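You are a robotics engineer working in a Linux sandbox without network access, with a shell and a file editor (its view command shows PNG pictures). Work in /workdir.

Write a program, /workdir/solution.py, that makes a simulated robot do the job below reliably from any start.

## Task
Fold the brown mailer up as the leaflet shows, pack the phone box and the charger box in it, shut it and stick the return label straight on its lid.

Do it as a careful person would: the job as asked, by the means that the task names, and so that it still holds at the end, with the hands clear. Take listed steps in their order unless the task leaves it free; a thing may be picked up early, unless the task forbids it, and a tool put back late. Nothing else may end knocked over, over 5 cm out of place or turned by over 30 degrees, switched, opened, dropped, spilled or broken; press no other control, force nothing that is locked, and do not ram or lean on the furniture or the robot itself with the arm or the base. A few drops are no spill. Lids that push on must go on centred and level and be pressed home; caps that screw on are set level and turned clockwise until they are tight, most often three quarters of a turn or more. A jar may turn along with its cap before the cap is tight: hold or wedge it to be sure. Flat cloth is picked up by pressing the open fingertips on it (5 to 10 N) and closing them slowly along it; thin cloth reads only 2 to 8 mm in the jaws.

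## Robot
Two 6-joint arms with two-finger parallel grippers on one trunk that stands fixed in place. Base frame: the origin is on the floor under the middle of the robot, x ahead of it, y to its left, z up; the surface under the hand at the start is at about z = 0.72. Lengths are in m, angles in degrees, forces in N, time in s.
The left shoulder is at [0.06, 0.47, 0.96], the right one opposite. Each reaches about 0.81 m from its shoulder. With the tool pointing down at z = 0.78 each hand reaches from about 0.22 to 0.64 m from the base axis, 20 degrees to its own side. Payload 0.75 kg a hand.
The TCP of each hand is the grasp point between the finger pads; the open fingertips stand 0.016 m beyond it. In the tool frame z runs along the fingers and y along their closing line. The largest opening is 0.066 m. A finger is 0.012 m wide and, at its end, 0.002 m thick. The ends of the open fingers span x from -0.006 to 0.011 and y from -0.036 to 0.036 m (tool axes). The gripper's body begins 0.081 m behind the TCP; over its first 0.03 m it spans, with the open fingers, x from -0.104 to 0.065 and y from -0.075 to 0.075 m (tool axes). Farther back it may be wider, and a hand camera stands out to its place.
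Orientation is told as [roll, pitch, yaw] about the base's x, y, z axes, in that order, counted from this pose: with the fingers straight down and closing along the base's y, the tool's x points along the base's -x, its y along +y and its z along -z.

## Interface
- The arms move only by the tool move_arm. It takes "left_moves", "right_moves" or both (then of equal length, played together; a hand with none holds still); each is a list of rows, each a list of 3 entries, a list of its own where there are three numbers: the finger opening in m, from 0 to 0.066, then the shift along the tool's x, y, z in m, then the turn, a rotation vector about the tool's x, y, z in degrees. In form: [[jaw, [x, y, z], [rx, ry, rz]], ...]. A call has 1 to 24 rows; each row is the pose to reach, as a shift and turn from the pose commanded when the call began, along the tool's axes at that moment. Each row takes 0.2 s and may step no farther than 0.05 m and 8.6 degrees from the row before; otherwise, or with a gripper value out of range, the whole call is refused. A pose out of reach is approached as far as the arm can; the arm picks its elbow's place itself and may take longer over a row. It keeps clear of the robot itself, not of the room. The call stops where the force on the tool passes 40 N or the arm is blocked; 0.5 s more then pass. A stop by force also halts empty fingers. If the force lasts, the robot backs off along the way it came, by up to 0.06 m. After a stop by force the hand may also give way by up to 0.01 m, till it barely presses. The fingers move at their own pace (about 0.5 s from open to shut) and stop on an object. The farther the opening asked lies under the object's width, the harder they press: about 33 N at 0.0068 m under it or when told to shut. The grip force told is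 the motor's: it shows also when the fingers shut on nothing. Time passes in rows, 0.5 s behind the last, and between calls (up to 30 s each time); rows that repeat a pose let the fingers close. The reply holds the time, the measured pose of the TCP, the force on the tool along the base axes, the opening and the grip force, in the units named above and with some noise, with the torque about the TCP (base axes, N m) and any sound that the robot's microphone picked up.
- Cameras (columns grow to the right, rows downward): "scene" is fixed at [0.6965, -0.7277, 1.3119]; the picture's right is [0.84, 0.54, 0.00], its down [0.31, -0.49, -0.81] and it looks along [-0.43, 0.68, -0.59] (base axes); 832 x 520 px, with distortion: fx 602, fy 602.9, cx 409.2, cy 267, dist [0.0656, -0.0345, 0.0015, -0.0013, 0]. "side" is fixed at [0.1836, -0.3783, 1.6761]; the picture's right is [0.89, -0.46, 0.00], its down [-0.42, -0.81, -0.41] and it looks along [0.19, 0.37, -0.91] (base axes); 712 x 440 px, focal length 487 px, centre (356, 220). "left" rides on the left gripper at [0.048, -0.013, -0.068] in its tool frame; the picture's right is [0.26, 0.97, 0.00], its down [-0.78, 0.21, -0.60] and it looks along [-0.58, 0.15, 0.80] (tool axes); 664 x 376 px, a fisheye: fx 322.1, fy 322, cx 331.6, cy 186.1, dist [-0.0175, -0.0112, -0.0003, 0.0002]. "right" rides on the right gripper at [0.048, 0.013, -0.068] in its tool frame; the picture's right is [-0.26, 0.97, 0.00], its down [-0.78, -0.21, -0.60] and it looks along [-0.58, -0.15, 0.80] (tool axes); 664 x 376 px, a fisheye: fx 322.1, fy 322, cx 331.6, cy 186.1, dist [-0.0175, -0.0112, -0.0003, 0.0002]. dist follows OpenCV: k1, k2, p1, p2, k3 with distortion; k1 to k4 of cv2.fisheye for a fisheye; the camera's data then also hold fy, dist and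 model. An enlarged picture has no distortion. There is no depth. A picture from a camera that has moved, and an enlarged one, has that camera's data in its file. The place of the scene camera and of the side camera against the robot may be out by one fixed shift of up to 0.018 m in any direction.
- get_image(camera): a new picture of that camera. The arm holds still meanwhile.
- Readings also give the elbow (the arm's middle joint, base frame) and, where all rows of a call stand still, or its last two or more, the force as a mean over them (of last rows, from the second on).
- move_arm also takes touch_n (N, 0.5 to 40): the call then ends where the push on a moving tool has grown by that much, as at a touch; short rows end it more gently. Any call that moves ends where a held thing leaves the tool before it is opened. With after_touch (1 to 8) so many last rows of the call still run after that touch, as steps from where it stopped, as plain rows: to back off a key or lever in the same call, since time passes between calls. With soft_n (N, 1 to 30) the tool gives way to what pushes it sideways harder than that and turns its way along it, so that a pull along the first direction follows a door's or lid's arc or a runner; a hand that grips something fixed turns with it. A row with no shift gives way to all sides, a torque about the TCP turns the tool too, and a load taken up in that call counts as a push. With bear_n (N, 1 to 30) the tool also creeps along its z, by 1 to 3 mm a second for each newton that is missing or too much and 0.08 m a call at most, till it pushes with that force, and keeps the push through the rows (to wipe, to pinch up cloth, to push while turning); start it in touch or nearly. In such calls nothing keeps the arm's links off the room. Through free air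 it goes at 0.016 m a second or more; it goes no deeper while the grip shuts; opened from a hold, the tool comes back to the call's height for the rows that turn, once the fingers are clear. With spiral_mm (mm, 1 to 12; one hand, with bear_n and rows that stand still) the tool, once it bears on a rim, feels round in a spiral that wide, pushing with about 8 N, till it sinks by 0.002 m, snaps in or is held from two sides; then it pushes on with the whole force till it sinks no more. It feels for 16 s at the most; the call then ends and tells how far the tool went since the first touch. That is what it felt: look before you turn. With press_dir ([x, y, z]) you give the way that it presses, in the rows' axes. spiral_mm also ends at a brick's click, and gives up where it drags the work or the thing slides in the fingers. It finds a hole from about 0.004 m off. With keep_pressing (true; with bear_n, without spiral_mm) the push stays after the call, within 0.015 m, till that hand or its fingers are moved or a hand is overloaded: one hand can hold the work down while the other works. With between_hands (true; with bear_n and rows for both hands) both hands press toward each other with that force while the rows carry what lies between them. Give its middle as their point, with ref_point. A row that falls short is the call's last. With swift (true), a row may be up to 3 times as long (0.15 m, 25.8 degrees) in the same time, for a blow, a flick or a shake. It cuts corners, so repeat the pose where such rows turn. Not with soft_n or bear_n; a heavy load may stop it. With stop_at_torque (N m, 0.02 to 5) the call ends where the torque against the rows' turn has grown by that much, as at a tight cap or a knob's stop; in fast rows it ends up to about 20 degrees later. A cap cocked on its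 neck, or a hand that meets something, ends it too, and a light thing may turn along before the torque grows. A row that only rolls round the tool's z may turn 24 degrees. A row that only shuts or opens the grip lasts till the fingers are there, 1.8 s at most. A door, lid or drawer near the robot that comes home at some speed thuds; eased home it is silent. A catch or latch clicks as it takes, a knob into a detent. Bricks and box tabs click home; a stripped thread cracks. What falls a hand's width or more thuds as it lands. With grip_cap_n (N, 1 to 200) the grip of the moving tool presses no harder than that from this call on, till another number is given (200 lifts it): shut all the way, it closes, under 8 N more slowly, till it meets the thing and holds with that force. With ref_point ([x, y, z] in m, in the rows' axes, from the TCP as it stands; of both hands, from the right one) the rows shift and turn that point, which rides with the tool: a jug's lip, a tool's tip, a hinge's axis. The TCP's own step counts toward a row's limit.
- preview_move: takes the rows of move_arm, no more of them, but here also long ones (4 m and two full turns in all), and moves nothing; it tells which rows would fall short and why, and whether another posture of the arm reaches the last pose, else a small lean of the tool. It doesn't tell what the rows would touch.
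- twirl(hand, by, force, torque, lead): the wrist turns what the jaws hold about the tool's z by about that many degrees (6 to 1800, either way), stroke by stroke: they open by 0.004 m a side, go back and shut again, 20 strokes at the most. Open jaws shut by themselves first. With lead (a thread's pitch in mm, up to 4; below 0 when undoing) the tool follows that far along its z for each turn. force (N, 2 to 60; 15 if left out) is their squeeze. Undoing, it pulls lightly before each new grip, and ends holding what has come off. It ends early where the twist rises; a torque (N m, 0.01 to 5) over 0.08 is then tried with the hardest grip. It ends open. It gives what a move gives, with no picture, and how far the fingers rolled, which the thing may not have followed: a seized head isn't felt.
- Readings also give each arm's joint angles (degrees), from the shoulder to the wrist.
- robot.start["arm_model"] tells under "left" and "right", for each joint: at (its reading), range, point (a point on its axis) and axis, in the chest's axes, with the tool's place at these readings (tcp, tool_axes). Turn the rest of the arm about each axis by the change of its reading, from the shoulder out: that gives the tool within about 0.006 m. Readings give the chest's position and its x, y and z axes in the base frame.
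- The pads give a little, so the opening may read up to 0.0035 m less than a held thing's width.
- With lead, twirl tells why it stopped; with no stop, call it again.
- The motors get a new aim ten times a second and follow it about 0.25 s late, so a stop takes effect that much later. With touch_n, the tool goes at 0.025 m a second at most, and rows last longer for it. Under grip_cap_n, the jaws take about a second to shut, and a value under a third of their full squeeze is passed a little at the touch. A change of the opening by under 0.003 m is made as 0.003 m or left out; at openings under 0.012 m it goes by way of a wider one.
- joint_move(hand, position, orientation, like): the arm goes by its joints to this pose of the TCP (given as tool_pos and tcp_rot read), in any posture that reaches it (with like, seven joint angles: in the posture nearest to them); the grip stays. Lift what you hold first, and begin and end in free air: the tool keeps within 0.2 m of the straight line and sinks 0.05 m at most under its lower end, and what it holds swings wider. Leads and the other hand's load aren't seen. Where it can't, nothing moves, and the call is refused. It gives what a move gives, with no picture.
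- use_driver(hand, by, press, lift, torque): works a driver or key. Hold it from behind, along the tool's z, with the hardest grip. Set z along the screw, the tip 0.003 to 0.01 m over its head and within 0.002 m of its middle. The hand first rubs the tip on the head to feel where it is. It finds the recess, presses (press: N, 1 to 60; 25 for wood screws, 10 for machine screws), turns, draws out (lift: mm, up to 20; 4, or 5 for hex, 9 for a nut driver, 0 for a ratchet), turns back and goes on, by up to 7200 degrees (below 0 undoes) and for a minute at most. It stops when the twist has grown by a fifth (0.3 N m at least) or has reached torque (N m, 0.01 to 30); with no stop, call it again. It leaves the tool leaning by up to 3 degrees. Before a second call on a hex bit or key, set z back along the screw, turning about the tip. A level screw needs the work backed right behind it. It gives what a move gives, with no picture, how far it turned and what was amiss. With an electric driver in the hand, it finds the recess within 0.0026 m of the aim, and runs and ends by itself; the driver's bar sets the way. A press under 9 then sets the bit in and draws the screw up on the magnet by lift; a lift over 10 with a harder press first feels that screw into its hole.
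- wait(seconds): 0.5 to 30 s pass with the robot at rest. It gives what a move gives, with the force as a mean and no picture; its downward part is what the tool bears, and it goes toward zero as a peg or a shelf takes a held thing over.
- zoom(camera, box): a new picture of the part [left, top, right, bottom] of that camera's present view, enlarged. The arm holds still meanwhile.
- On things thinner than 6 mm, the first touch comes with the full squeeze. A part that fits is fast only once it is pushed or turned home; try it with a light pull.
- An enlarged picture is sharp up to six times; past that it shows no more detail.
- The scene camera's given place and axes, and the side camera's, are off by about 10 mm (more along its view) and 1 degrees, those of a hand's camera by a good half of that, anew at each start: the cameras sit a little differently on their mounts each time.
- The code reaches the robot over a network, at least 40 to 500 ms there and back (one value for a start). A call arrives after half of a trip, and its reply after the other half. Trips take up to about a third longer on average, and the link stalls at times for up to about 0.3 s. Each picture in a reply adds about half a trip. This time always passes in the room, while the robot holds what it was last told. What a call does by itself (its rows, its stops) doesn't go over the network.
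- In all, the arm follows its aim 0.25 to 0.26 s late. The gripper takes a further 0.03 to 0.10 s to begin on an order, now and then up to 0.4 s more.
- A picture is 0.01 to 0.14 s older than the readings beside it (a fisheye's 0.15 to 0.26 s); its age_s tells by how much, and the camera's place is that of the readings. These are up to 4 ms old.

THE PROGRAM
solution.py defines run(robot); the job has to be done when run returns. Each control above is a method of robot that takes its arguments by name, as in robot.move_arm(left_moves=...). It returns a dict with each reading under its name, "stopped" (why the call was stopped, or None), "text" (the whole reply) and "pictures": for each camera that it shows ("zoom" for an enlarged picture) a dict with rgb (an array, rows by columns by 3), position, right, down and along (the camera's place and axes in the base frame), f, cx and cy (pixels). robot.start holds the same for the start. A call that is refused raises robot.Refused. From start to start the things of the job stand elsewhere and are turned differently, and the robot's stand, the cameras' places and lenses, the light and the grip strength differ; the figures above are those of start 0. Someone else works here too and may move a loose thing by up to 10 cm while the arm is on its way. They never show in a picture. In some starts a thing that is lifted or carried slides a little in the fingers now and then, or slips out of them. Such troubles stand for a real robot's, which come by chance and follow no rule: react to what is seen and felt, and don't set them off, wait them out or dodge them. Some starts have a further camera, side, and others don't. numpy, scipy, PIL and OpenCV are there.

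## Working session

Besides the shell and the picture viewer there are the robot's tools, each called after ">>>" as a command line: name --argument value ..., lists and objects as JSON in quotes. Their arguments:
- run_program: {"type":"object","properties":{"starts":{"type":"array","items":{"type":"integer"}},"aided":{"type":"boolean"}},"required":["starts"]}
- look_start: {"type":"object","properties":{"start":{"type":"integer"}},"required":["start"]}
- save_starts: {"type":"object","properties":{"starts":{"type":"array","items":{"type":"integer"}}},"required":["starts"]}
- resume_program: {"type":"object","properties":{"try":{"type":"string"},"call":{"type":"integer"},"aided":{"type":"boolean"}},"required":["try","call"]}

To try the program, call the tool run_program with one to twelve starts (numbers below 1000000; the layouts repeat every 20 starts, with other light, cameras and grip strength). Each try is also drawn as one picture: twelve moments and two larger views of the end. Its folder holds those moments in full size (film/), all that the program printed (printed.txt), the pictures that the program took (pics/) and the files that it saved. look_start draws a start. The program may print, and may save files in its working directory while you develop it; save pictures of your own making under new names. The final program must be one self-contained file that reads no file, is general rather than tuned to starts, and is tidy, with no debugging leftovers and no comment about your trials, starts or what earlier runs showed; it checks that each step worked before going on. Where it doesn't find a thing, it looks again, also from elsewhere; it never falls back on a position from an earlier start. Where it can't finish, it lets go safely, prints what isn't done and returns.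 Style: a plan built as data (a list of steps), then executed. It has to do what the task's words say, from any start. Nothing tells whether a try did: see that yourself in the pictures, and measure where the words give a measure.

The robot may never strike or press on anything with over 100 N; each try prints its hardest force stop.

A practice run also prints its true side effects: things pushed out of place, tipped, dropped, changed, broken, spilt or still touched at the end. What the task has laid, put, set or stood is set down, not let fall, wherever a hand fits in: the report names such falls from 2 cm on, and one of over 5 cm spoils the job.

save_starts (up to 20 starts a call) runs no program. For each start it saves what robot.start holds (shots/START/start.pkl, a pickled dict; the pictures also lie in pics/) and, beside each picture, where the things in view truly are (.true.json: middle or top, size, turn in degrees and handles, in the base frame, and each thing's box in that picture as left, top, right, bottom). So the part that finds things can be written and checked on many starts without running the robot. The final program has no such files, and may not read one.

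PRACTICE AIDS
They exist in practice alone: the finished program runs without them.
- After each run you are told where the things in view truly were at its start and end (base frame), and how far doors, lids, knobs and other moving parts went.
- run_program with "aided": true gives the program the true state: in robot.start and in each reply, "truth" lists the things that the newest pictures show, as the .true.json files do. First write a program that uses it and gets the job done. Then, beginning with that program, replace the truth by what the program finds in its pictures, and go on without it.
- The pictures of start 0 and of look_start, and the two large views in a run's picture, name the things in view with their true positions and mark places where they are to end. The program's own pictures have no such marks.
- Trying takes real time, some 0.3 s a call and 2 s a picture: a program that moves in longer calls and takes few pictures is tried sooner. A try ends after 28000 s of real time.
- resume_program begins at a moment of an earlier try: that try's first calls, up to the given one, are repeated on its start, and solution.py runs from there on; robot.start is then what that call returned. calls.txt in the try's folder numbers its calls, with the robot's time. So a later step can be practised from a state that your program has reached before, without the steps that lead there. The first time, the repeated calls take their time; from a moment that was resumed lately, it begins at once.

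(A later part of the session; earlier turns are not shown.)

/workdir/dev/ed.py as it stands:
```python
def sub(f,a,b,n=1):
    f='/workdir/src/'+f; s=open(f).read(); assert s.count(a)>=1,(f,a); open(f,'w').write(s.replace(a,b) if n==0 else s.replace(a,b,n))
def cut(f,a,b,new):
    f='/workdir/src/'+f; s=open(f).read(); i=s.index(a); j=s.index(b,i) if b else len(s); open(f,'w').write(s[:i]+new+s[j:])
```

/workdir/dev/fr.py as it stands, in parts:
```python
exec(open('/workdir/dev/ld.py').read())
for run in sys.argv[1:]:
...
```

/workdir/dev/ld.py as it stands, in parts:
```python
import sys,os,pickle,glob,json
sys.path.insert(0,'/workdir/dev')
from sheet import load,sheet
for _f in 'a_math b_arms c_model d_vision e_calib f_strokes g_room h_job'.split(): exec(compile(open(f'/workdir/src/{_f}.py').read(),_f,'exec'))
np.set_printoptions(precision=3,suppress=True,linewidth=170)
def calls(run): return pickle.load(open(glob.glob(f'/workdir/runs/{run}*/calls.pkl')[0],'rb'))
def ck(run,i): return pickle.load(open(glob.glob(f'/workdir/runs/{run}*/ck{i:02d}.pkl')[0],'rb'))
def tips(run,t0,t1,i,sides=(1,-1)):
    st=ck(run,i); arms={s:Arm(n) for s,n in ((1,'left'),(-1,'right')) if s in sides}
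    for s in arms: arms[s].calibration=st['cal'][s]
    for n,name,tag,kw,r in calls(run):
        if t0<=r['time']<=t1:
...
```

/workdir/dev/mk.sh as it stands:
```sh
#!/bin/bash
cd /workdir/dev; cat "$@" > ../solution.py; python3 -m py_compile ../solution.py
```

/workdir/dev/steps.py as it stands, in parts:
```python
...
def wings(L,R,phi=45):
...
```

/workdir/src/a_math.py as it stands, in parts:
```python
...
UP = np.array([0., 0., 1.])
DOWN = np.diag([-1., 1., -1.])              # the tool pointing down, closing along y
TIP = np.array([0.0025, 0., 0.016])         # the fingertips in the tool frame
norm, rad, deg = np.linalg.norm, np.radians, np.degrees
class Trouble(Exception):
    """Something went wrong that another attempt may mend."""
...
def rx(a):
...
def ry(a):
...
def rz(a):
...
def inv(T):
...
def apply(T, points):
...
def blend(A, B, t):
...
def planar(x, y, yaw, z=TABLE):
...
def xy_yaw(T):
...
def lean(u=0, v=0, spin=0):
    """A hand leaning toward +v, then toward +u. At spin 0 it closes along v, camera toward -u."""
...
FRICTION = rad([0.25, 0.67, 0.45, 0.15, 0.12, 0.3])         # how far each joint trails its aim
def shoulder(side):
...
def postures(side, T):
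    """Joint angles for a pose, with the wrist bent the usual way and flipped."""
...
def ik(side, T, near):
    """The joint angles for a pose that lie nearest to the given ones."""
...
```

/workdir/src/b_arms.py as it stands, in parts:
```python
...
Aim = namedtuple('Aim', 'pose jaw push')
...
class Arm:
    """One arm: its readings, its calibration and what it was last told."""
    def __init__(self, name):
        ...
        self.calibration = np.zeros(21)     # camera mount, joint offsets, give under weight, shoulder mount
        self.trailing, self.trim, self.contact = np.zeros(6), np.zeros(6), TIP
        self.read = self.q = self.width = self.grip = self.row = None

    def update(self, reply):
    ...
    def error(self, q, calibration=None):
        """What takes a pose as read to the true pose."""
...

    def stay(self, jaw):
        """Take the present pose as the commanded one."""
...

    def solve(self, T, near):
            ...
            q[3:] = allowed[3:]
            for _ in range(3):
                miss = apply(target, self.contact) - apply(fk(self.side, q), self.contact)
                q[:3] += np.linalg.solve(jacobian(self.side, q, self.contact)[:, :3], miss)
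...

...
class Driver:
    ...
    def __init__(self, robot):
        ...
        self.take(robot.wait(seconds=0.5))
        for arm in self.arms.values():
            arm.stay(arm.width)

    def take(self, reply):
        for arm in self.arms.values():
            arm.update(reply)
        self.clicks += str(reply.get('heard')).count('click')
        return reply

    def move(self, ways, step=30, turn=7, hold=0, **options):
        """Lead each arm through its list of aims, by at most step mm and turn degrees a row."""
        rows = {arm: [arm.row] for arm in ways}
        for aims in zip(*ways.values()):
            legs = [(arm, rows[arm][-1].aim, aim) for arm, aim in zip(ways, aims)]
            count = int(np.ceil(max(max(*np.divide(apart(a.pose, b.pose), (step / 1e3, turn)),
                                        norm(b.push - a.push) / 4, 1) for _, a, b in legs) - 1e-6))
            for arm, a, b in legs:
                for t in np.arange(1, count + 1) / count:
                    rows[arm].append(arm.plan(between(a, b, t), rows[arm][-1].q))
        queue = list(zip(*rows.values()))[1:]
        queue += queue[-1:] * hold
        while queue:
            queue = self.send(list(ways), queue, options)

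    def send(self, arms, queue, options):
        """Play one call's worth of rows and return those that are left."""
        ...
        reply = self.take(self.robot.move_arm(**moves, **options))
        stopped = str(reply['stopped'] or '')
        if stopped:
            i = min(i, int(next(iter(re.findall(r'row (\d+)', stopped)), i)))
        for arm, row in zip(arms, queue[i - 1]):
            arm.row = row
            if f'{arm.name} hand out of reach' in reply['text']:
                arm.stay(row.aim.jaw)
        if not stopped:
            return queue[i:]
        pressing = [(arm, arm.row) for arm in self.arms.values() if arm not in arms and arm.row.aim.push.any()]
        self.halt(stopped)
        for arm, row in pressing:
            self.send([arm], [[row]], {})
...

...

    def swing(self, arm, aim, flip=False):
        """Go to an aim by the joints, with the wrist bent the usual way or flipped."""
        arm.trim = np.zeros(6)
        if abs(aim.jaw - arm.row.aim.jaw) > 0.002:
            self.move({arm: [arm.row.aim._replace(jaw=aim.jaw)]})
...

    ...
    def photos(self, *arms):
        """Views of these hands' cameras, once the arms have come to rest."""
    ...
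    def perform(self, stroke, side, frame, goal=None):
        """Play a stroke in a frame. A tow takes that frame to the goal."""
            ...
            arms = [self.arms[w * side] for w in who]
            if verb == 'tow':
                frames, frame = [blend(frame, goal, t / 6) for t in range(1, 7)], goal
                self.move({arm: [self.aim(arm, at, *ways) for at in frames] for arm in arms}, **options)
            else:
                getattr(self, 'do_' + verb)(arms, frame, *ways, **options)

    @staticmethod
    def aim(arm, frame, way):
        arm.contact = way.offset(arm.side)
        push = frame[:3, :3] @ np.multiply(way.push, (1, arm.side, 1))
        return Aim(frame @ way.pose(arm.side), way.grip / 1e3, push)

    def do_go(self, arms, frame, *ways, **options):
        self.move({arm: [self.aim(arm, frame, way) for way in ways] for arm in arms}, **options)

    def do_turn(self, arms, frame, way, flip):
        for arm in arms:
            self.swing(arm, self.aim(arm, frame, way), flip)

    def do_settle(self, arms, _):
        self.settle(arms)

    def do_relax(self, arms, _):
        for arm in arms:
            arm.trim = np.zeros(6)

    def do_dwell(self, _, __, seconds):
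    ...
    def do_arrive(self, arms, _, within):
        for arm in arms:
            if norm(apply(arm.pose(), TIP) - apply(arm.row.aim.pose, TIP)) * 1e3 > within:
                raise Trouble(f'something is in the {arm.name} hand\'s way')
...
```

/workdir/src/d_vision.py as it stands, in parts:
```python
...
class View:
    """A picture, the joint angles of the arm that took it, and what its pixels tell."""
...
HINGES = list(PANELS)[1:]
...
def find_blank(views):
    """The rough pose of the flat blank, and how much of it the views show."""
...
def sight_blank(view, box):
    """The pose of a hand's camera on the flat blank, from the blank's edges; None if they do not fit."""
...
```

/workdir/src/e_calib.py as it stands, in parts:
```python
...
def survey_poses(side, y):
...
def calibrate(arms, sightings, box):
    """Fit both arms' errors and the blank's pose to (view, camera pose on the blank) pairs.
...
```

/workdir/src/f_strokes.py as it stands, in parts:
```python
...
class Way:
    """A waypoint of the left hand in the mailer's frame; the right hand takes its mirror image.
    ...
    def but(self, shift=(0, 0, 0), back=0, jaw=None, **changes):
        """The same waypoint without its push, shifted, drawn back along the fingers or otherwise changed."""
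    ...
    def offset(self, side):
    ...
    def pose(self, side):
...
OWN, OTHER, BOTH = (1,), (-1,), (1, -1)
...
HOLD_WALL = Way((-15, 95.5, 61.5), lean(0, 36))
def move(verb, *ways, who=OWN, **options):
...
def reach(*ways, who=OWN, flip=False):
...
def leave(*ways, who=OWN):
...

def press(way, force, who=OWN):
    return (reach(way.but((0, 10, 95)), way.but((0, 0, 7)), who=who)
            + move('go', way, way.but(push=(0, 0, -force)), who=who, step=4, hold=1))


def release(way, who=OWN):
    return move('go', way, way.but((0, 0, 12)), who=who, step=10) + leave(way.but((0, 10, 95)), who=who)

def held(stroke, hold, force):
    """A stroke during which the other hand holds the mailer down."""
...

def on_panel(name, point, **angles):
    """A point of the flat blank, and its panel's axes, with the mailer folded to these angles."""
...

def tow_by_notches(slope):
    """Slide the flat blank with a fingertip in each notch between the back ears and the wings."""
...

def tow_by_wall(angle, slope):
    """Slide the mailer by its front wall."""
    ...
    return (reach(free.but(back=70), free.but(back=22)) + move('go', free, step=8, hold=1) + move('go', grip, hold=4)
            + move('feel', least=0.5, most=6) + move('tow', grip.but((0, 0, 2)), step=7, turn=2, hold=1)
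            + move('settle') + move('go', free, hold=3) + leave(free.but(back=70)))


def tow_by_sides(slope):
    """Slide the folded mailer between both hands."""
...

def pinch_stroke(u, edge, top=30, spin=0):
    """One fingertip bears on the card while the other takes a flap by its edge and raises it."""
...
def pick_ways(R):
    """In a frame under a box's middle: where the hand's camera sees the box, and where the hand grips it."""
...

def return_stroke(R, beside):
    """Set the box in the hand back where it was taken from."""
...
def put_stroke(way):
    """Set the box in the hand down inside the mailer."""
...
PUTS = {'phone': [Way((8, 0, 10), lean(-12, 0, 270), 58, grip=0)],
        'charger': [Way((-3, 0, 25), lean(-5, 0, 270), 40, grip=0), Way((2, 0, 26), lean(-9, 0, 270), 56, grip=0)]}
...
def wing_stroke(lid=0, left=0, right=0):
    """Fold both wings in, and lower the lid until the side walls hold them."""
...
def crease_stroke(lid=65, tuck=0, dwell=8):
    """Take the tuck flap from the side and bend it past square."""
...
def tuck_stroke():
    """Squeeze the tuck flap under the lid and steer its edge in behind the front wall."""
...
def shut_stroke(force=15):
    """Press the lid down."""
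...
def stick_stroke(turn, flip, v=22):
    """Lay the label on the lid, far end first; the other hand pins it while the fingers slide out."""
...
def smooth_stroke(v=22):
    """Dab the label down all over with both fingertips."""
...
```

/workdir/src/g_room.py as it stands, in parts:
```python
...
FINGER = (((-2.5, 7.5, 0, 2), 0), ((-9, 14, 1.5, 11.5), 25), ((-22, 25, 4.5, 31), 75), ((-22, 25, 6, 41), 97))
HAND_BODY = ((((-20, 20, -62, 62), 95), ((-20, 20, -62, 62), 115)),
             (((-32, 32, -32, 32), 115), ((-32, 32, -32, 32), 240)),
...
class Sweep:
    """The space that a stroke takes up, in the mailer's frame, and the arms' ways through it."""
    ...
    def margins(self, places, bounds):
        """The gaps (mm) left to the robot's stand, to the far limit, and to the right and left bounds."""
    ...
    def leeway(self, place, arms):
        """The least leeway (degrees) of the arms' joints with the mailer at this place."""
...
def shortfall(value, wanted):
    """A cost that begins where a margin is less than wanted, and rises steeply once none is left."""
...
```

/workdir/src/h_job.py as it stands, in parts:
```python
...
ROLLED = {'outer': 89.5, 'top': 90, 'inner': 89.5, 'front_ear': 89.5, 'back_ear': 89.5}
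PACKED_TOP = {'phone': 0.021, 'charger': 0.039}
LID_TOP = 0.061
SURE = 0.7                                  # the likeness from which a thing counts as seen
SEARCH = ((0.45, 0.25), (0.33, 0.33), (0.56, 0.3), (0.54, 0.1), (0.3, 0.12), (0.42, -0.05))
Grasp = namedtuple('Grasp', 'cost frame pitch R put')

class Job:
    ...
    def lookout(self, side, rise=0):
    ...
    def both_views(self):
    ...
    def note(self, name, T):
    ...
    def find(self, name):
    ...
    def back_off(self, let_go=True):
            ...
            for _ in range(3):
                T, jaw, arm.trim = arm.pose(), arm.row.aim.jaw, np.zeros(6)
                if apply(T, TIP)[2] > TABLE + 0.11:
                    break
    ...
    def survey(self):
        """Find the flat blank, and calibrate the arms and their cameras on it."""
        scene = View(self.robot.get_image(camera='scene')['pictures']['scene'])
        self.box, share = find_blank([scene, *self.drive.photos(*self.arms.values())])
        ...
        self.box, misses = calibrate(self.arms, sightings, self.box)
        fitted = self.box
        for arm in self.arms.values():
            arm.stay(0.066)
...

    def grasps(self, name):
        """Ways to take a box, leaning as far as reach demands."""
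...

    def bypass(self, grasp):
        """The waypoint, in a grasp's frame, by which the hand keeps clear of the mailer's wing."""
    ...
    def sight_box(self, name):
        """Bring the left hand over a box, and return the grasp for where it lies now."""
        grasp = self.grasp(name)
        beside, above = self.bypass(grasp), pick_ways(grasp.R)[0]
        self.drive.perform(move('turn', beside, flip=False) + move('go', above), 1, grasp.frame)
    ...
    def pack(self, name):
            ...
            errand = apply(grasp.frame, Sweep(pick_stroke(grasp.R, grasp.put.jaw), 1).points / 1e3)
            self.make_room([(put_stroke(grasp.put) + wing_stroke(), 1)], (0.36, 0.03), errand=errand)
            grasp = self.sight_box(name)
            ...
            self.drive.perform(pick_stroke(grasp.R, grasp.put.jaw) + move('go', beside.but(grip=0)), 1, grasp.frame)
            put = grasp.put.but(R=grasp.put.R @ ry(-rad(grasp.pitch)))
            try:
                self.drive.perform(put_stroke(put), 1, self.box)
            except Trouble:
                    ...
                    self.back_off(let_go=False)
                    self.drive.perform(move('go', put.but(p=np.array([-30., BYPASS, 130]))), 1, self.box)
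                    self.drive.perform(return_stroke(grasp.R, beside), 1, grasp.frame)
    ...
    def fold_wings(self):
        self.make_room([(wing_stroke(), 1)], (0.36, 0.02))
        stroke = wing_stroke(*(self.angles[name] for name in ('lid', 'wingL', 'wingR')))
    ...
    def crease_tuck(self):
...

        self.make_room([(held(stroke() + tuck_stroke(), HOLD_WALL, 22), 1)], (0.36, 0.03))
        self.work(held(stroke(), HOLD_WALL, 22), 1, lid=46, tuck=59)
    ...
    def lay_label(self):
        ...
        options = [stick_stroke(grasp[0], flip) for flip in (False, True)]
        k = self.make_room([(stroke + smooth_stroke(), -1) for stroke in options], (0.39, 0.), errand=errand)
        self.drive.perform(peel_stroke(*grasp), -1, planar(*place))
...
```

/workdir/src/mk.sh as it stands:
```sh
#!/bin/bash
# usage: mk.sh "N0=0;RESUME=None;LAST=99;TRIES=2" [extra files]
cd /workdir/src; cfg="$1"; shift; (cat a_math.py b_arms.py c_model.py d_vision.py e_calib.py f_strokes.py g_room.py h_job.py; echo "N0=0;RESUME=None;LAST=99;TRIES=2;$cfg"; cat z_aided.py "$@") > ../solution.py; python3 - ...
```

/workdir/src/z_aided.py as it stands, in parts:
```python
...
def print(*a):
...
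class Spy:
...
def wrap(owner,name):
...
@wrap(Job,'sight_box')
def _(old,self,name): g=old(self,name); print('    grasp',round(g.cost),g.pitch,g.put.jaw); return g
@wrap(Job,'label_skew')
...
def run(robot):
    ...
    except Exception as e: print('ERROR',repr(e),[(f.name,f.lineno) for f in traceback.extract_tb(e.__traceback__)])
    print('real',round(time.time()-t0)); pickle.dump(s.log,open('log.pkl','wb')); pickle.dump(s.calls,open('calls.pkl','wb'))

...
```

```bash
cd /workdir; cp -r src /workdir/dev/src_076; cat > /tmp/e.py <<'E'
exec(open('/workdir/dev/ed.py').read())
B='b_arms.py'
sub(B,"self.trailing, self.trim, self.contact = np.zeros(6), np.zeros(6), TIP\n","self.trailing, self.trim, self.rise, self.contact = np.zeros(6), np.zeros(6), 0, TIP\n")
sub(B,'''    def stay(self, jaw):''','''    def miss(self):
        """From the fingertips to where they are meant to be."""
        return apply(self.row.aim.pose, self.contact) - apply(self.pose(), self.contact)

    def relax(self):
        self.trim, self.rise = np.zeros(6), 0

    def nudge(self):
        """Lean each joint's command a little harder against its friction, toward the aim."""
        miss = self.row.q - ik(self.side, self.read, self.q)
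        miss = np.clip(miss, -0.015, 0.015) * (np.abs(miss) > rad(0.06))
        trailing = np.where(miss * self.trailing < 0, 0.5 * np.sign(miss), self.trailing) + 0.9 * miss / FRICTION
        self.trailing = np.clip(trailing, -1, 1)
        self.trim = self.trim + (trailing - self.trailing) * FRICTION

    def stay(self, jaw):''')
cut(B,"        while queue:\n","    def send(",'''        for _ in range(12):
            queue = self.send(list(ways), queue, options)
            if not queue:
                return
        raise Trouble('an arm is kept from its way')

''')
cut(B,"        stopped = str(reply['stopped'] or '')\n","        pressing = [",'''        stopped = str(reply['stopped'] or '')
        short = re.findall(r'(\\w+) hand out of reach.*?row (\\d+).*?short by ([\\d.]+)', reply['text'])
        i = min(map(int, [i, *re.findall(r'row (\\d+)', stopped)[:1], *(row for _, row, _ in short)]))
        for arm, row in zip(arms, queue[i - 1]):
            arm.row = row
            for _, _, distance in (entry for entry in short if entry[0] == arm.name):
                arm.stay(row.aim.jaw)
                if float(distance) > 0.03:
                    raise Trouble(f'the {arm.name} arm falls short')
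        if not stopped:
            return queue[i:]
''')
cut(B,"        for _ in range(3):\n            off = [a for a in arms","    def swing(",'''        for _ in range(6):
            off = [arm for arm in arms if norm(arm.miss()) > 0.0012]
            if not off:
                return
            for arm in off:
                arm.nudge()
            self.move({arm: [arm.row.aim] for arm in off}, hold=1)

''')
sub(B,'''        arm.trim = np.zeros(6)
        if abs(aim.jaw''','''        arm.relax()
        if abs(aim.jaw''')
cut(B,"            if verb == 'tow':\n","    def do_go(",'''            if verb == 'tow':
                self.tow(arms, frame, goal, **options)
                frame = goal
            else:
                getattr(self, 'do_' + verb)(arms, frame, *ways, **options)

    @staticmethod
    def aim(arm, frame, way):
        arm.contact = way.offset(arm.side)
        push = frame[:3, :3] @ np.multiply(way.push, (1, arm.side, 1))
        return Aim(pose(arm.rise * UP) @ frame @ way.pose(arm.side), way.grip / 1e3, push)

    def tow(self, arms, start, goal, squeeze=0, down=0, **options):
        """Carry the hands along with a frame while they press toward each other and downward."""
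        ways, rest = {}, {}
        for arm, other in zip(arms, arms[::-1]):
            aim = arm.row.aim
            gap = (apply(other.row.aim.pose, TIP) - apply(aim.pose, TIP)) * (1, 1, 0)
            push = aim.push + squeeze * gap / (norm(gap) + 1e-9) - down * UP
            shifts = [blend(start, goal, t / 6) @ inv(start) for t in range(7)]
            ways[arm] = [Aim(D @ aim.pose, aim.jaw, D[:3, :3] @ push) for D in shifts]
            rest[arm] = [ways[arm][-1]._replace(push=aim.push)]
        self.move(ways, hold=1, **options)
        self.move(rest, hold=1)

''')
sub(B,'''        for arm in arms:
            arm.trim = np.zeros(6)

    def do_dwell''','''        for arm in arms:
            arm.relax()

    def do_ground(self, arms, _):
        """Count heights from the surface that the fingertips now bear on."""
        for arm in arms:
            arm.rise -= np.clip(arm.miss()[2], -0.004, 0.004)

    def do_dwell''')
sub(B,"            if norm(apply(arm.pose(), TIP) - apply(arm.row.aim.pose, TIP)) * 1e3 > within:","            if norm(arm.miss()) * 1e3 > within:")
F='f_strokes.py'
cut(F,"def press(way, force","def release(",'''def press(way, force, who=OWN):
    return (reach(way.but((0, 10, 95)), way.but((0, 0, 7)), who=who)
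            + move('go', way, way.but(push=(0, 0, -min(force, 8))), who=who, step=4, hold=1) + move('ground', who=who)
            + move('go', way.but(push=(0, 0, -force)), who=who, hold=1))


''')
cut(F,"def tow_by_notches(","def tow_by_wall(",'''def tow_by_notches(*slopes):
    """Slide the flat blank with a fingertip in each notch between the back ears and the wings."""
    enter, part = [], []
    for who, slope in zip((OWN, OTHER), slopes):
        mouth = Way((122, 123, 0), lean(0, slope, 270))
        deep = mouth.but((-5.5, -21, 1.2), push=(0, 0, -1))
        enter += press(mouth, 3, who) + move('go', mouth.but((0, 0, 1.2), push=deep.push), deep, who=who, step=4, hold=1)
        part += release(deep.but((1, 4, 2)), who)
    return enter + move('tow', who=BOTH, squeeze=3, down=1.5, step=4, turn=1.5) + part


''')
sub(F,'''+ move('feel', least=0.5, most=6) + move('tow', grip.but((0, 0, 2)), step=7, turn=2, hold=1)
            + move('settle')''','''+ move('feel', least=0.5, most=6) + move('go', grip.but((0, 0, 2))) + move('tow', step=7, turn=2)
            + move('settle')''')
cut(F,"def tow_by_sides(","def pinch_stroke(",'''def tow_by_corners(slope):
    """Slide the folded mailer with the fingers of each hand astride one of two opposite corners."""
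    enter, part = [], []
    for who, end in ((OWN, 1), (OTHER, -1)):
        outward = np.array([end, 1, 0]) / np.sqrt(2)
        astride = Way((58 * end, 99.5, 45) - 9 * outward, lean(0, slope, 270 - 45 * end), 34)
        free = astride.but(22 * outward)
        enter += reach(free.but((0, 25, 70)), free, who=who) + move('go', astride, who=who, step=5, hold=1)
        part += move('go', free, who=who, step=8) + leave(free.but((0, 25, 70)), who=who)
    return enter + move('tow', who=BOTH, squeeze=6, step=5, turn=1.5) + part


def tow_options(angles):
    """The (stroke, side) options for towing the mailer as it is folded, the best one first."""
    if angles['lid'] > 30:
        return [(tow_by_corners(slope), side) for slope in (25, 35) for side in (1, -1)]
    if angles['front'] > 60:
        return [(tow_by_wall(angles['front'], slope), side) for slope in (8, 24) for side in (1, -1)]
    return [(tow_by_notches(*slopes), 1) for slopes in ((6, 6), (0, 18), (18, 0), (18, 18))]


''')
sub(F,'''def return_stroke(''','''def draw_stroke(slope, distance=70):
    """Press on a box and draw it nearer, in a frame under its middle that points away from the shoulder."""
    way = Way((0, 0, 18), lean(-slope))
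    bearing = way.but(push=(0, 0, -4))
    return (move('turn', way.but((-60, 0, 120)), flip=False) + move('go', way.but((0, 0, 12)), step=15, hold=1)
            + move('settle') + move('go', way, bearing, step=4, hold=1)
            + move('go', way.but((-distance, 0, 0), push=bearing.push), step=6, hold=1)
            + move('go', way.but((-distance, 0, 12)), way.but((-distance, 0, 120)), step=12) + move('relax'))


def return_stroke(''')
G='g_room.py'
sub(G,"(((-20, 20, -62, 62), 95), ((-20, 20, -62, 62), 115))","(((-20, 20, -73, 73), 95), ((-20, 20, -73, 73), 115))")
H='h_job.py'
sub(H,"T, jaw, arm.trim = arm.pose(), arm.row.aim.jaw, np.zeros(6)\n","T, jaw = arm.pose(), arm.row.aim.jaw\n                arm.relax()\n")
cut(H,"        scene = View(self.robot.get_image(camera='scene')","        fitted = self.box\n",'''        for arm in self.arms.values():
            arm.calibration = np.zeros(21)
            arm.stay(0.066)
        views = self.both_views()
        self.box, share = find_blank(views)
        if share < 0.5:
            self.box, share = find_blank(views + [View(self.robot.get_image(camera='scene')['pictures']['scene'])])
        views = []
        for side, arm in self.arms.items():
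            for T in survey_poses(side, self.box[1, 3]):
                self.drive.move({arm: [Aim(T, 0.066, np.zeros(3))]}, step=45, turn=8)
                views += self.drive.photos(arm)
            self.lookout(side)
        for least in (0, 5):
            sightings = [(view, seen) for view in views if (seen := sight_blank(view, self.box)) is not None]
            if not sightings or min(sum(view.arm is arm for view, _ in sightings) for arm in self.arms.values()) < least:
                raise Trouble('the blank is not where it was first seen')
            self.box, misses = calibrate(self.arms, sightings, self.box)
''')
cut(H,"    def grasps(self, name):","    def bypass(",'''    def outward(self, name):
        """The direction (radians) in which a thing lies from the left shoulder."""
        return np.arctan2(*(self.things[name].pose[:3, 3] - shoulder(1))[1::-1])

    def grasps(self, name):
        """Ways to take a box, leaning as far as reach demands."""
        (x, y, yaw), azimuth = xy_yaw(self.things[name].pose), self.outward(name)
        to_read = inv(self.arms[1].error(self.arms[1].q))
        for quarter, put in enumerate(PUTS[name]):
            frame = planar(x, y, azimuth + (yaw + (quarter + 1) * np.pi / 2 - azimuth) % np.pi - np.pi / 2)
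            toward = np.sign(frame[:3, :3].T @ rz(azimuth) @ (0, -1, 0))
            for pitch, roll in product(range(0, 21, 4), (0, 4, 8)):
                R = ry(rad(pitch) * toward[1]) @ rx(rad(roll) * toward[0]) @ DOWN
                spare = min(leeway(postures(1, to_read @ frame @ way.pose(1))[0]) for way in pick_ways(R))
                yield Grasp(4 * shortfall(spare, 5) + 0.5 * pitch + roll + 6 * quarter, frame, R,
                            put.but(R=put.R @ ry(-rad(pitch) * toward[1])))

    def grasp(self, name):
        return min(self.grasps(name), key=lambda grasp: grasp.cost)

    def draw_near(self, name):
        """Bring a box within easy reach of the left hand."""
        for _ in range(3):
            if self.grasp(name).cost < 32:
                return
            frame = planar(*self.things[name].pose[:2, 3], self.outward(name))
            slope = max(range(20, 61, 5), key=lambda slope: min(
                leeway(postures(1, frame @ Way((0, 0, 18), lean(-slope)).pose(1))[0]), 6) - slope / 100)
            self.drive.perform(draw_stroke(slope), 1, frame)
            self.note(name, frame @ pose([-0.07, 0, 0]) @ inv(frame) @ self.things[name].pose)
            self.find(name)

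''')
sub(H,"Grasp = namedtuple('Grasp', 'cost frame pitch R put')","Grasp = namedtuple('Grasp', 'cost frame R put')")
sub(H,'''            grasp = self.grasp(name)
            errand =''','''            self.draw_near(name)
            grasp = self.grasp(name)
            errand =''')
sub(H,"            put = grasp.put.but(R=grasp.put.R @ ry(-rad(grasp.pitch)))\n","")
sub(H,"self.drive.perform(put_stroke(put), 1, self.box)","self.drive.perform(put_stroke(grasp.put), 1, self.box)")
sub(H,"move('go', put.but(p=","move('go', grasp.put.but(p=")
Z='z_aided.py'
sub(Z,"round(g.cost),g.pitch,g.put.jaw","round(g.cost),g.R[:,2].round(2),g.put.jaw")
sub(Z,"import sys\n",'''import sys
_settles=[]
@wrap(Driver,'settle')
def _(old,self,arms):
    n=self.robot.n; a=[norm(x.miss())*1e3 for x in arms]; old(self,arms); b=[norm(x.miss())*1e3 for x in arms]; _settles.append((self.robot.n-n,max(a),max(b)))
    if max(b)>2.5: print(f'    settle {self.robot.t:.0f}s',np.round(a,1),np.round(b,1))
@wrap(Driver,'do_ground')
def _(old,self,arms,f):
    old(self,arms,f)
    if abs(arms[0].rise)>0.0025: print(f'    ground {self.robot.t:.0f}s {arms[0].name} {arms[0].rise*1e3:.1f}')
''')
sub(Z,"    print('real',round(time.time()-t0));","    print('settles',np.mean(_settles+[(0,0,0)],0).round(1)); print('real',round(time.time()-t0));")
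E
python3 /tmp/e.py; cat > /tmp/a.py <<'E'
exec(open('/workdir/dev/ld.py').read())
arms={s:Arm(n) for s,n in ((1,'left'),(-1,'right'))}
A=dict.fromkeys(HINGES,0.); A.update(front=89,back=89); A.update({k+t:v for k,v in ROLLED.items() for t in 'LR'})
S={'put':Sweep(put_stroke(PUTS['phone'][0]),1,A),'wing':Sweep(wing_stroke(),1,A),'crease':Sweep(held(crease_stroke()+tuck_stroke(),HOLD_WALL,22)+shut_stroke(),1,A)}
for turn in (0,30,60,90):
    for flip in (0,1): S[f'stick{turn}{"nf"[flip]}']=Sweep(stick_stroke(turn,flip)+smooth_stroke(),-1,A)
for k,(st,side) in enumerate(tow_options({**A,'lid':90})): S[f'corner{k}']=Sweep(st,side,A)
P=[(x,y,0) for y in (0,0.04) for x in (0.33,0.36,0.375,0.39,0.405)]
print(P)
for k,w in S.items(): print(f'{k:10}',*[f'{w.leeway(p,arms):3.0f}/{w.margins(np.array([p]),(-0.27,0.35)).min():3.0f} ' for p in P])
E
python3 /tmp/a.py
```

```text
[(0.33, 0, 0), (0.36, 0, 0), (0.375, 0, 0), (0.39, 0, 0), (0.405, 0, 0), (0.33, 0.04, 0), (0.36, 0.04, 0), (0.375, 0.04, 0), (0.39, 0.04, 0), (0.405, 0.04, 0)]
put         18/ 57   16/ 87   14/102   12/117   10/132   24/ 57   22/ 87   21/102   19/117   18/132 
wing        13/-16   10/ 14    9/ 29    9/ 44    8/ 59    9/-16    7/ 14    6/ 29    5/ 44    5/ 59 
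crease      15/  7   17/ 37   18/ 52   18/ 67   18/ 82   13/  7   16/ 37   16/ 52   16/ 67   16/ 82 
stick0n     23/-46   19/-16   17/ -1   14/ 14   11/ 29   19/-46   16/-16   15/ -1   13/ 14   12/ 29 
stick0f     23/-46   19/-16   17/ -1   14/ 14   11/ 29   20/-46   20/-16   19/ -1   17/ 14   15/ 29 
stick30n    23/-44   19/-14   17/  1   14/ 16   11/ 31   24/-44   21/-14   19/  1   17/ 16   15/ 31 
stick30f    23/-44   19/-14   17/  1   14/ 16   11/ 31   24/-44   21/-14   19/  1   17/ 16   15/ 31 
stick60n     8/-30   13/ -0   15/ 15   14/ 30   11/ 45    4/-30    9/ -0   12/ 15   14/ 30   15/ 45 
stick60f    23/-30   19/ -0   17/ 15   14/ 30   11/ 45   24/-30   21/ -0   19/ 15   17/ 30   15/ 45 
stick90n    23/ 56   19/ 86   17/101   14/116   11/107   21/ 56   20/ 86   19/101   17/116   15/107 
stick90f    23/ 56   19/ 86   17/101   14/116   11/107   21/ 56   20/ 86   18/101   16/116   14/107 
corner0     15/ 14   18/ 44   19/ 59   21/ 74   23/ 89   16/ 14   19/ 44   21/ 59   22/ 74   24/ 89 
corner1     15/ 14   18/ 44   19/ 59   21/ 74   23/ 89   14/ 14   17/ 44   19/ 59   20/ 74   22/ 89 
corner2     17/ 14   19/ 44   20/ 59   21/ 74   22/ 89   15/ 14   17/ 44   19/ 59   20/ 74   21/ 89 
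corner3     17/ 14   19/ 44   20/ 59   21/ 74   22/ 89   19/ 14   21/ 44   22/ 59   23/ 74   24/ 89 
```

```bash
cd /workdir; cat > /tmp/e.py <<'E'
exec(open('/workdir/dev/ed.py').read())
H='h_job.py'; F='f_strokes.py'
sub(F,"def on_panel(",'''def mirrored(stroke):
    return [step._replace(who=tuple(-w for w in step.who)) for step in stroke]


def on_panel(''')
sub(H,"LID_TOP = 0.061\n","LID_TOP = 0.061\nFINISH = (0.39, 0.)                         # where the mailer lies best once its walls stand\n")
sub(H,"+ wing_stroke(), 1)], (0.36, 0.03), errand=errand)","+ FINISHING, 1)], FINISH, errand=errand)")
sub(H,"self.make_room([(wing_stroke(), 1)], (0.36, 0.02))","self.make_room([(FINISHING, 1)], FINISH)")
sub(H,"HOLD_WALL, 22), 1)], (0.36, 0.03))","HOLD_WALL, 22), 1)], FINISH)")
sub(H,"for stroke in options], (0.39, 0.), errand=errand)","for stroke in options], FINISH, errand=errand)")
sub(H,"SURE = 0.7 ","FINISHING = wing_stroke() + mirrored(stick_stroke(0, False))\nSURE = 0.7 ")
E
python3 /tmp/e.py; cd src; ./mk.sh "RESUME=('076_start5',16);LOUD=1"
```

```text
(no output)
```

>>> resume_program --try "076_start5" --call 741 --aided true

```text
start 5: the program ran to its end; ended at 1421 s after 67 calls; force stops 1, the hardest at 40 N; side effects: none; picture: runs/077_start5/film.png
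truly, at the start (base frame, m): brown mailer middle [0.275, 0.039, 0.721], turned -120.0 degrees; phone box middle [0.508, 0.264, 0.729], turned 86.0 degrees; brown mailer inside top [0.278, 0.037, 0.723], turned -120.0 degrees; charger box middle [0.41, 0.29, 0.729], turned -76.0 degrees; return label middle [0.424, -0.303, 0.795], turned -102.0 degrees; brown mailer left inner wall middle [0.371, 0.206, 0.721], turned to 0.0 degrees (shut 90.0, open 0.0); brown mailer left wall top middle [0.355, 0.178, 0.721], turned to 0.0 degrees (shut 90.0, open 0.0); brown mailer left outer wall middle [0.338, 0.15, 0.721], turned to -0.0 degrees (shut 90.0, open 0.0); brown mailer left front ear middle [0.261, 0.185, 0.721], turned to -0.0 degrees (shut 90.0, open 0.0); brown mailer left back ear middle [0.408, 0.101, 0.721], turned to 0.0 degrees (shut 90.0, open 0.0); brown mailer right back ear middle [0.289, -0.108, 0.721], turned to 0.0 degrees (shut 90.0, open 0.0); brown mailer right lid wing middle [0.37, -0.141, 0.721], turned to 0.0 degrees (shut 90.0, open 0.0); brown mailer back wall middle [0.35, -0.004, 0.721], turned to -0.0 degrees (shut 90.0, open 0.0); brown mailer lid middle [0.423, -0.046, 0.721], turned to -0.0 degrees (shut 90.0, open 0.0); brown mailer right outer wall middle [0.211, -0.073, 0.721], turned to -0.0 degrees (shut 90.0, open 0.0); brown mailer right wall top middle [0.195, -0.101, 0.721], turned to 0.0 degrees (shut 90.0, open 0.0)
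truly, at the end (base frame, m): brown mailer middle [0.318, -0.01, 0.721], turned -82.0 degrees; phone box middle [0.362, 0.028, 0.739], turned 92.0 degrees; brown mailer inside top [0.322, -0.009, 0.723], turned -82.0 degrees; charger box middle [0.357, 0.013, 0.756], turned -91.0 degrees; return label middle [0.424, -0.303, 0.795], turned -102.0 degrees; label feeder middle [0.466, -0.312, 0.757], turned -102.0 degrees; brown mailer left lid wing middle [0.462, 0.119, 0.77], turned to -1.0 degrees (shut 90.0, open 0.0); brown mailer right inner wall middle [0.344, -0.201, 0.725], turned to 7.2 degrees (shut 90.0, open 0.0); brown mailer right wall top middle [0.34, -0.169, 0.722], turned to -1.2 degrees (shut 90.0, open 0.0); brown mailer right back ear middle [0.402, -0.096, 0.756], turned to 86.0 degrees (shut 90.0, open 0.0); brown mailer right lid wing middle [0.491, -0.096, 0.771], turned to 0.8 degrees (shut 90.0, open 0.0); brown mailer right outer wall middle [0.335, -0.137, 0.722], turned to 0.1 degrees (shut 90.0, open 0.0); brown mailer right front ear middle [0.299, -0.112, 0.751], turned to 81.0 degrees (shut 90.0, open 0.0); brown mailer left back ear middle [0.375, 0.103, 0.755], turned to 69.0 degrees (shut 90.0, open 0.0); brown mailer tuck flap middle [0.549, 0.022, 0.804], turned to -0.0 degrees (shut 90.0, open 0.0); silver charging socket middle [0.355, -0.405, 0.722], turned -90.0 degrees
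truly, parts that move: brown mailer left inner wall turns from 90 (shut) to 0 (open) degrees: 0 at the start, 0 to 34.9 on the way, 15.8 at the end; brown mailer left wall top turns from 90 (shut) to 0 (open) degrees: 0 at the start, 0 to 120.1 on the way, 67.2 at the end; brown mailer left outer wall turns from 90 (shut) to 0 (open) degrees: -0 at the start, -0.2 to 92.2 on the way, 22.7 at the end; brown mailer left front ear turns from 90 (shut) to 0 (open) degrees: -0 at the start, -19.3 to 167 on the way, 95.9 at the end; brown mailer left back ear turns from 90 (shut) to 0 (open) degrees: 0 at the start, -27.6 to 170.7 on the way, 69 at the end; brown mailer right back ear turns from 90 (shut) to 0 (open) degrees: 0 at the start, -21.1 to 163.8 on the way, 86 at the end; brown mailer right lid wing turns from 90 (shut) to 0 (open) degrees: 0 at the start, 0 to 1.1 on the way, 0.8 at the end; brown mailer back wall turns from 90 (shut) to 0 (open) degrees: -0 at the start, -0.3 to 86.2 on the way, 25.5 at the end
16 stick the label on @742
    search (misfit 1.024)
    search (misfit 0.821)
    search (misfit 0.751)
  1330s #4  | moved [104  -1] -170 m61.7 innerR!7 wingL!-1 topR!-1 wingR!1 outerR!0 front_earR!81 back_earL!69 tuck!-0
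While trying to stick the label on: the mailer does not look as it should
    at [('stick_label', 1898), ('<lambda>', 1979), ('_', 1995)] call 757 t 1330 #6
    search (misfit 0.737)
    search (misfit 0.750)
    search (misfit 0.691)
  1363s #12  | moved [-13  13] 35 m64.4 innerR!7 wingL!-1 topR!-1 wingR!1 outerR!0 front_earR!81 back_earL!69 tuck!-0
    search (misfit 0.632)
    search (misfit 0.645)
    search (misfit 0.641)
  1391s #18  | moved [-6 -1] -1 m60.9 wingL!-1 innerR!7 topR!-1 wingR!1 outerR!0 front_earR!81 back_earL!69 tuck!-0
While trying to stick the label on: the mailer does not look as it should
    at [('stick_label', 1898), ('<lambda>', 1979), ('_', 1995)] call 790 t 1391 #20
    search (misfit 0.650)
    search (misfit 0.651)
    search (misfit 0.649)
  1421s #26  | moved [-2 -3] 2 m61.7 wingL!-1 innerR!7 topR!-1 wingR!1 outerR!0 front_earR!81 back_earL!69 tuck!-0
FAILED stick the label on
settles [0. 0. 0.]
real 127
```

```bash
cd /workdir/src; ./mk.sh "RESUME=('076_start3',10);LOUD=1;TRIES=4"
```

```text
(no output)
```

>>> resume_program --try "076_start3" --call 504 --aided true

```text
start 3: the program ran to its end; ended at 1705 s after 403 calls; force stops 0; side effects: none; picture: runs/078_start3/film.png
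truly, at the start (base frame, m): brown mailer middle [0.291, 0.025, 0.721], turned -67.0 degrees; phone box middle [0.612, 0.268, 0.729], turned 71.0 degrees; brown mailer inside top [0.295, 0.027, 0.723], turned -67.0 degrees; charger box middle [0.291, 0.282, 0.729], turned -110.0 degrees; return label middle [0.421, -0.241, 0.795], turned -73.0 degrees; brown mailer right outer wall middle [0.341, -0.092, 0.721], turned to -0.0 degrees (shut 90.0, open 0.0); brown mailer right wall top middle [0.354, -0.123, 0.721], turned to 0.0 degrees (shut 90.0, open 0.0); brown mailer right inner wall middle [0.367, -0.152, 0.721], turned to 0.0 degrees (shut 90.0, open 0.0); brown mailer right front ear middle [0.26, -0.118, 0.721], turned to -0.0 degrees (shut 90.0, open 0.0); brown mailer left lid wing middle [0.406, 0.192, 0.721], turned to 0.0 degrees (shut 90.0, open 0.0); brown mailer right back ear middle [0.416, -0.052, 0.721], turned to 0.0 degrees (shut 90.0, open 0.0); label feeder middle [0.462, -0.228, 0.757], turned -73.0 degrees; brown mailer left back ear middle [0.322, 0.169, 0.721], turned to 0.0 degrees (shut 90.0, open 0.0); brown mailer tuck flap middle [0.522, 0.124, 0.721], turned to -0.0 degrees (shut 90.0, open 0.0); brown mailer front wall middle [0.212, -0.008, 0.721], turned to 0.0 degrees (shut 90.0, open 0.0); brown mailer lid middle [0.448, 0.092, 0.721], turned to -0.0 degrees (shut 90.0, open 0.0)
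truly, at the end (base frame, m): brown mailer middle [0.494, 0.006, 0.721], turned -88.0 degrees; phone box middle [0.469, 0.004, 0.732], turned 92.0 degrees; brown mailer inside top [0.498, 0.006, 0.723], turned -88.0 degrees; charger box middle [0.463, 0.009, 0.75], turned -88.0 degrees; return label middle [0.422, -0.241, 0.795], turned -73.0 degrees; label feeder middle [0.463, -0.228, 0.757], turned -73.0 degrees; brown mailer right lid wing middle [0.503, -0.082, 0.811], turned to 86.2 degrees (shut 90.0, open 0.0); brown mailer left lid wing middle [0.497, 0.095, 0.811], turned to 86.5 degrees (shut 90.0, open 0.0); brown mailer right wall top middle [0.497, -0.089, 0.781], turned to 89.9 degrees (shut 90.0, open 0.0); brown mailer left wall top middle [0.491, 0.102, 0.78], turned to 91.4 degrees (shut 90.0, open 0.0); brown mailer right front ear middle [0.466, -0.09, 0.75], turned to 89.5 degrees (shut 90.0, open 0.0); brown mailer right outer wall middle [0.497, -0.092, 0.751], turned to 89.5 degrees (shut 90.0, open 0.0); brown mailer left outer wall middle [0.491, 0.105, 0.751], turned to 89.5 degrees (shut 90.0, open 0.0); brown mailer right inner wall middle [0.497, -0.085, 0.752], turned to 89.4 degrees (shut 90.0, open 0.0); brown mailer left inner wall middle [0.491, 0.098, 0.751], turned to 87.9 degrees (shut 90.0, open 0.0); white display middle [0.425, -0.38, 0.722], turned -90.0 degrees
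truly, parts that move: brown mailer right outer wall turns from 90 (shut) to 0 (open) degrees: -0 at the start, -2.5 to 90.4 on the way, 89.5 at the end; brown mailer right wall top turns from 90 (shut) to 0 (open) degrees: 0 at the start, -0.5 to 99.8 on the way, 89.9 at the end; brown mailer right inner wall turns from 90 (shut) to 0 (open) degrees: 0 at the start, 0 to 117.7 on the way, 89.4 at the end; brown mailer right front ear turns from 90 (shut) to 0 (open) degrees: -0 at the start, -27.9 to 166.1 on the way, 89.5 at the end; brown mailer left lid wing turns from 90 (shut) to 0 (open) degrees: 0 at the start, 0 to 95.1 on the way, 86.5 at the end; brown mailer right back ear turns from 90 (shut) to 0 (open) degrees: 0 at the start, -17.7 to 160.2 on the way, 89.5 at the end; brown mailer left back ear turns from 90 (shut) to 0 (open) degrees: 0 at the start, -26.9 to 156.5 on the way, 89.5 at the end; brown mailer tuck flap turns from 90 (shut) to 0 (open) degrees: -0 at the start, -1.4 to 66.8 on the way, 29.9 at the end
] 76.0
  1032s #7  | moved [0 0] 0 
    search (misfit 0.025)
  1037s #9  | moved [-1  0] 0 m2.5
    seen phone [0.615 0.271] 76.0
  plan 0 opt0 [0.39  0.003] 0 tow=None gap 57 margin 14 lee 9
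    grasp 4 [ 0.    0.07 -1.  ] 58
    search (misfit 0.026)
  1115s #13 wingL=0 | moved [-3  2] 1 m2.6
    in box: phone 0.77 [10. -1.] 90.1
11 pack the charger box @601
    search (misfit 0.024)
  1123s #15  | moved [0 0] 0 m2.4
    in box: charger 0.47 [ 7. -1.] -85.4
  plan 1 opt0 [0.387 0.006] 1 tow=None gap 62 margin 11 lee 10
    seen charger [0.302 0.298] -87.0
    grasp 0 [ 0.  0. -1.] 40
   ! 1142 row 5 (left hand): the held thing left the tool
While trying to pack the charger box: the left hand does not hold what it should
    at [('pack', 1843), ('perform', 437), ('do_feel', 483)] call 616 t 1144 #18
    search (misfit 0.025)
    seen charger [0.3   0.311] 92.0
  1151s #20  | moved [0 0] 0 m2.5
    search (misfit 0.023)
  1159s #22  | moved [0 0] 0 m2.3
    in box: charger 0.46 [ 6. -2.] 93.0
  plan 1 opt0 [0.387 0.006] 1 tow=None gap 62 margin 11 lee 10
    seen charger [0.301 0.299] -86.0
    grasp 0 [ 0.  0. -1.] 40
    search (misfit 0.021)
  1204s #25  | moved [ 4 -1] 0 m2.1
    in box: charger 0.80 [-5.  6.] 90.0
12 fold the wings in @656
  plan 1 opt0 [0.392 0.005] 1 tow=None gap 59 margin 16 lee 10
  1292s #27 lid=69 wingL=86 wingR=88 | moved [ 0 -2] 1 
13 crease the tuck flap @700
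  plan 1 opt0 [0.392 0.003] 2 tow=None gap 58 margin 58 lee 16
    search (misfit 0.030)
  1360s #31 lid=38 tuck=28 | moved [105   4] 0 m3.0
  plan 0 opt0 [0.39 0.  ] 0 tow=0 gap 55 margin 94 lee 16
  1406s #33  | moved [-2 -2] 2 
  plan 1 opt0 [ 0.388 -0.002] 2 tow=None gap 54 margin 85 lee 17
    ground 1426s right -4.0
    search (misfit 0.031)
  1476s #37  | moved [109   2] 0 m3.1
  plan 0 opt0 [0.39 0.  ] 0 tow=0 gap 55 margin 94 lee 16
   ! 1511 row 3 (right hand): the held thing left the tool
  1525s #39 tuck=36 wingR=96 | moved [ 0 -1] 1  wingR!86
  plan 0 opt0 [ 0.39  -0.001] 1 tow=None gap 54 margin 90 lee 17
    search (misfit 0.033)
  1587s #43 tuck=28 wingR=87 | moved [104   2] 0 m3.3
  plan 0 opt0 [0.39 0.  ] 0 tow=0 gap 55 margin 94 lee 16
   ! 1624 row 3 (right hand): the held thing left the tool
  1640s #45 tuck=36 | moved [-3 -1] 2 
  plan 1 opt0 [ 0.387 -0.001] 2 tow=None gap 55 margin 86 lee 17
    ground 1656s right -2.5
    search (misfit 0.035)
  1704s #49 tuck=30 | moved [102   0] 0 m3.5
FAILED crease the tuck flap
settles [1.6 2.  0.8]
real 475
```

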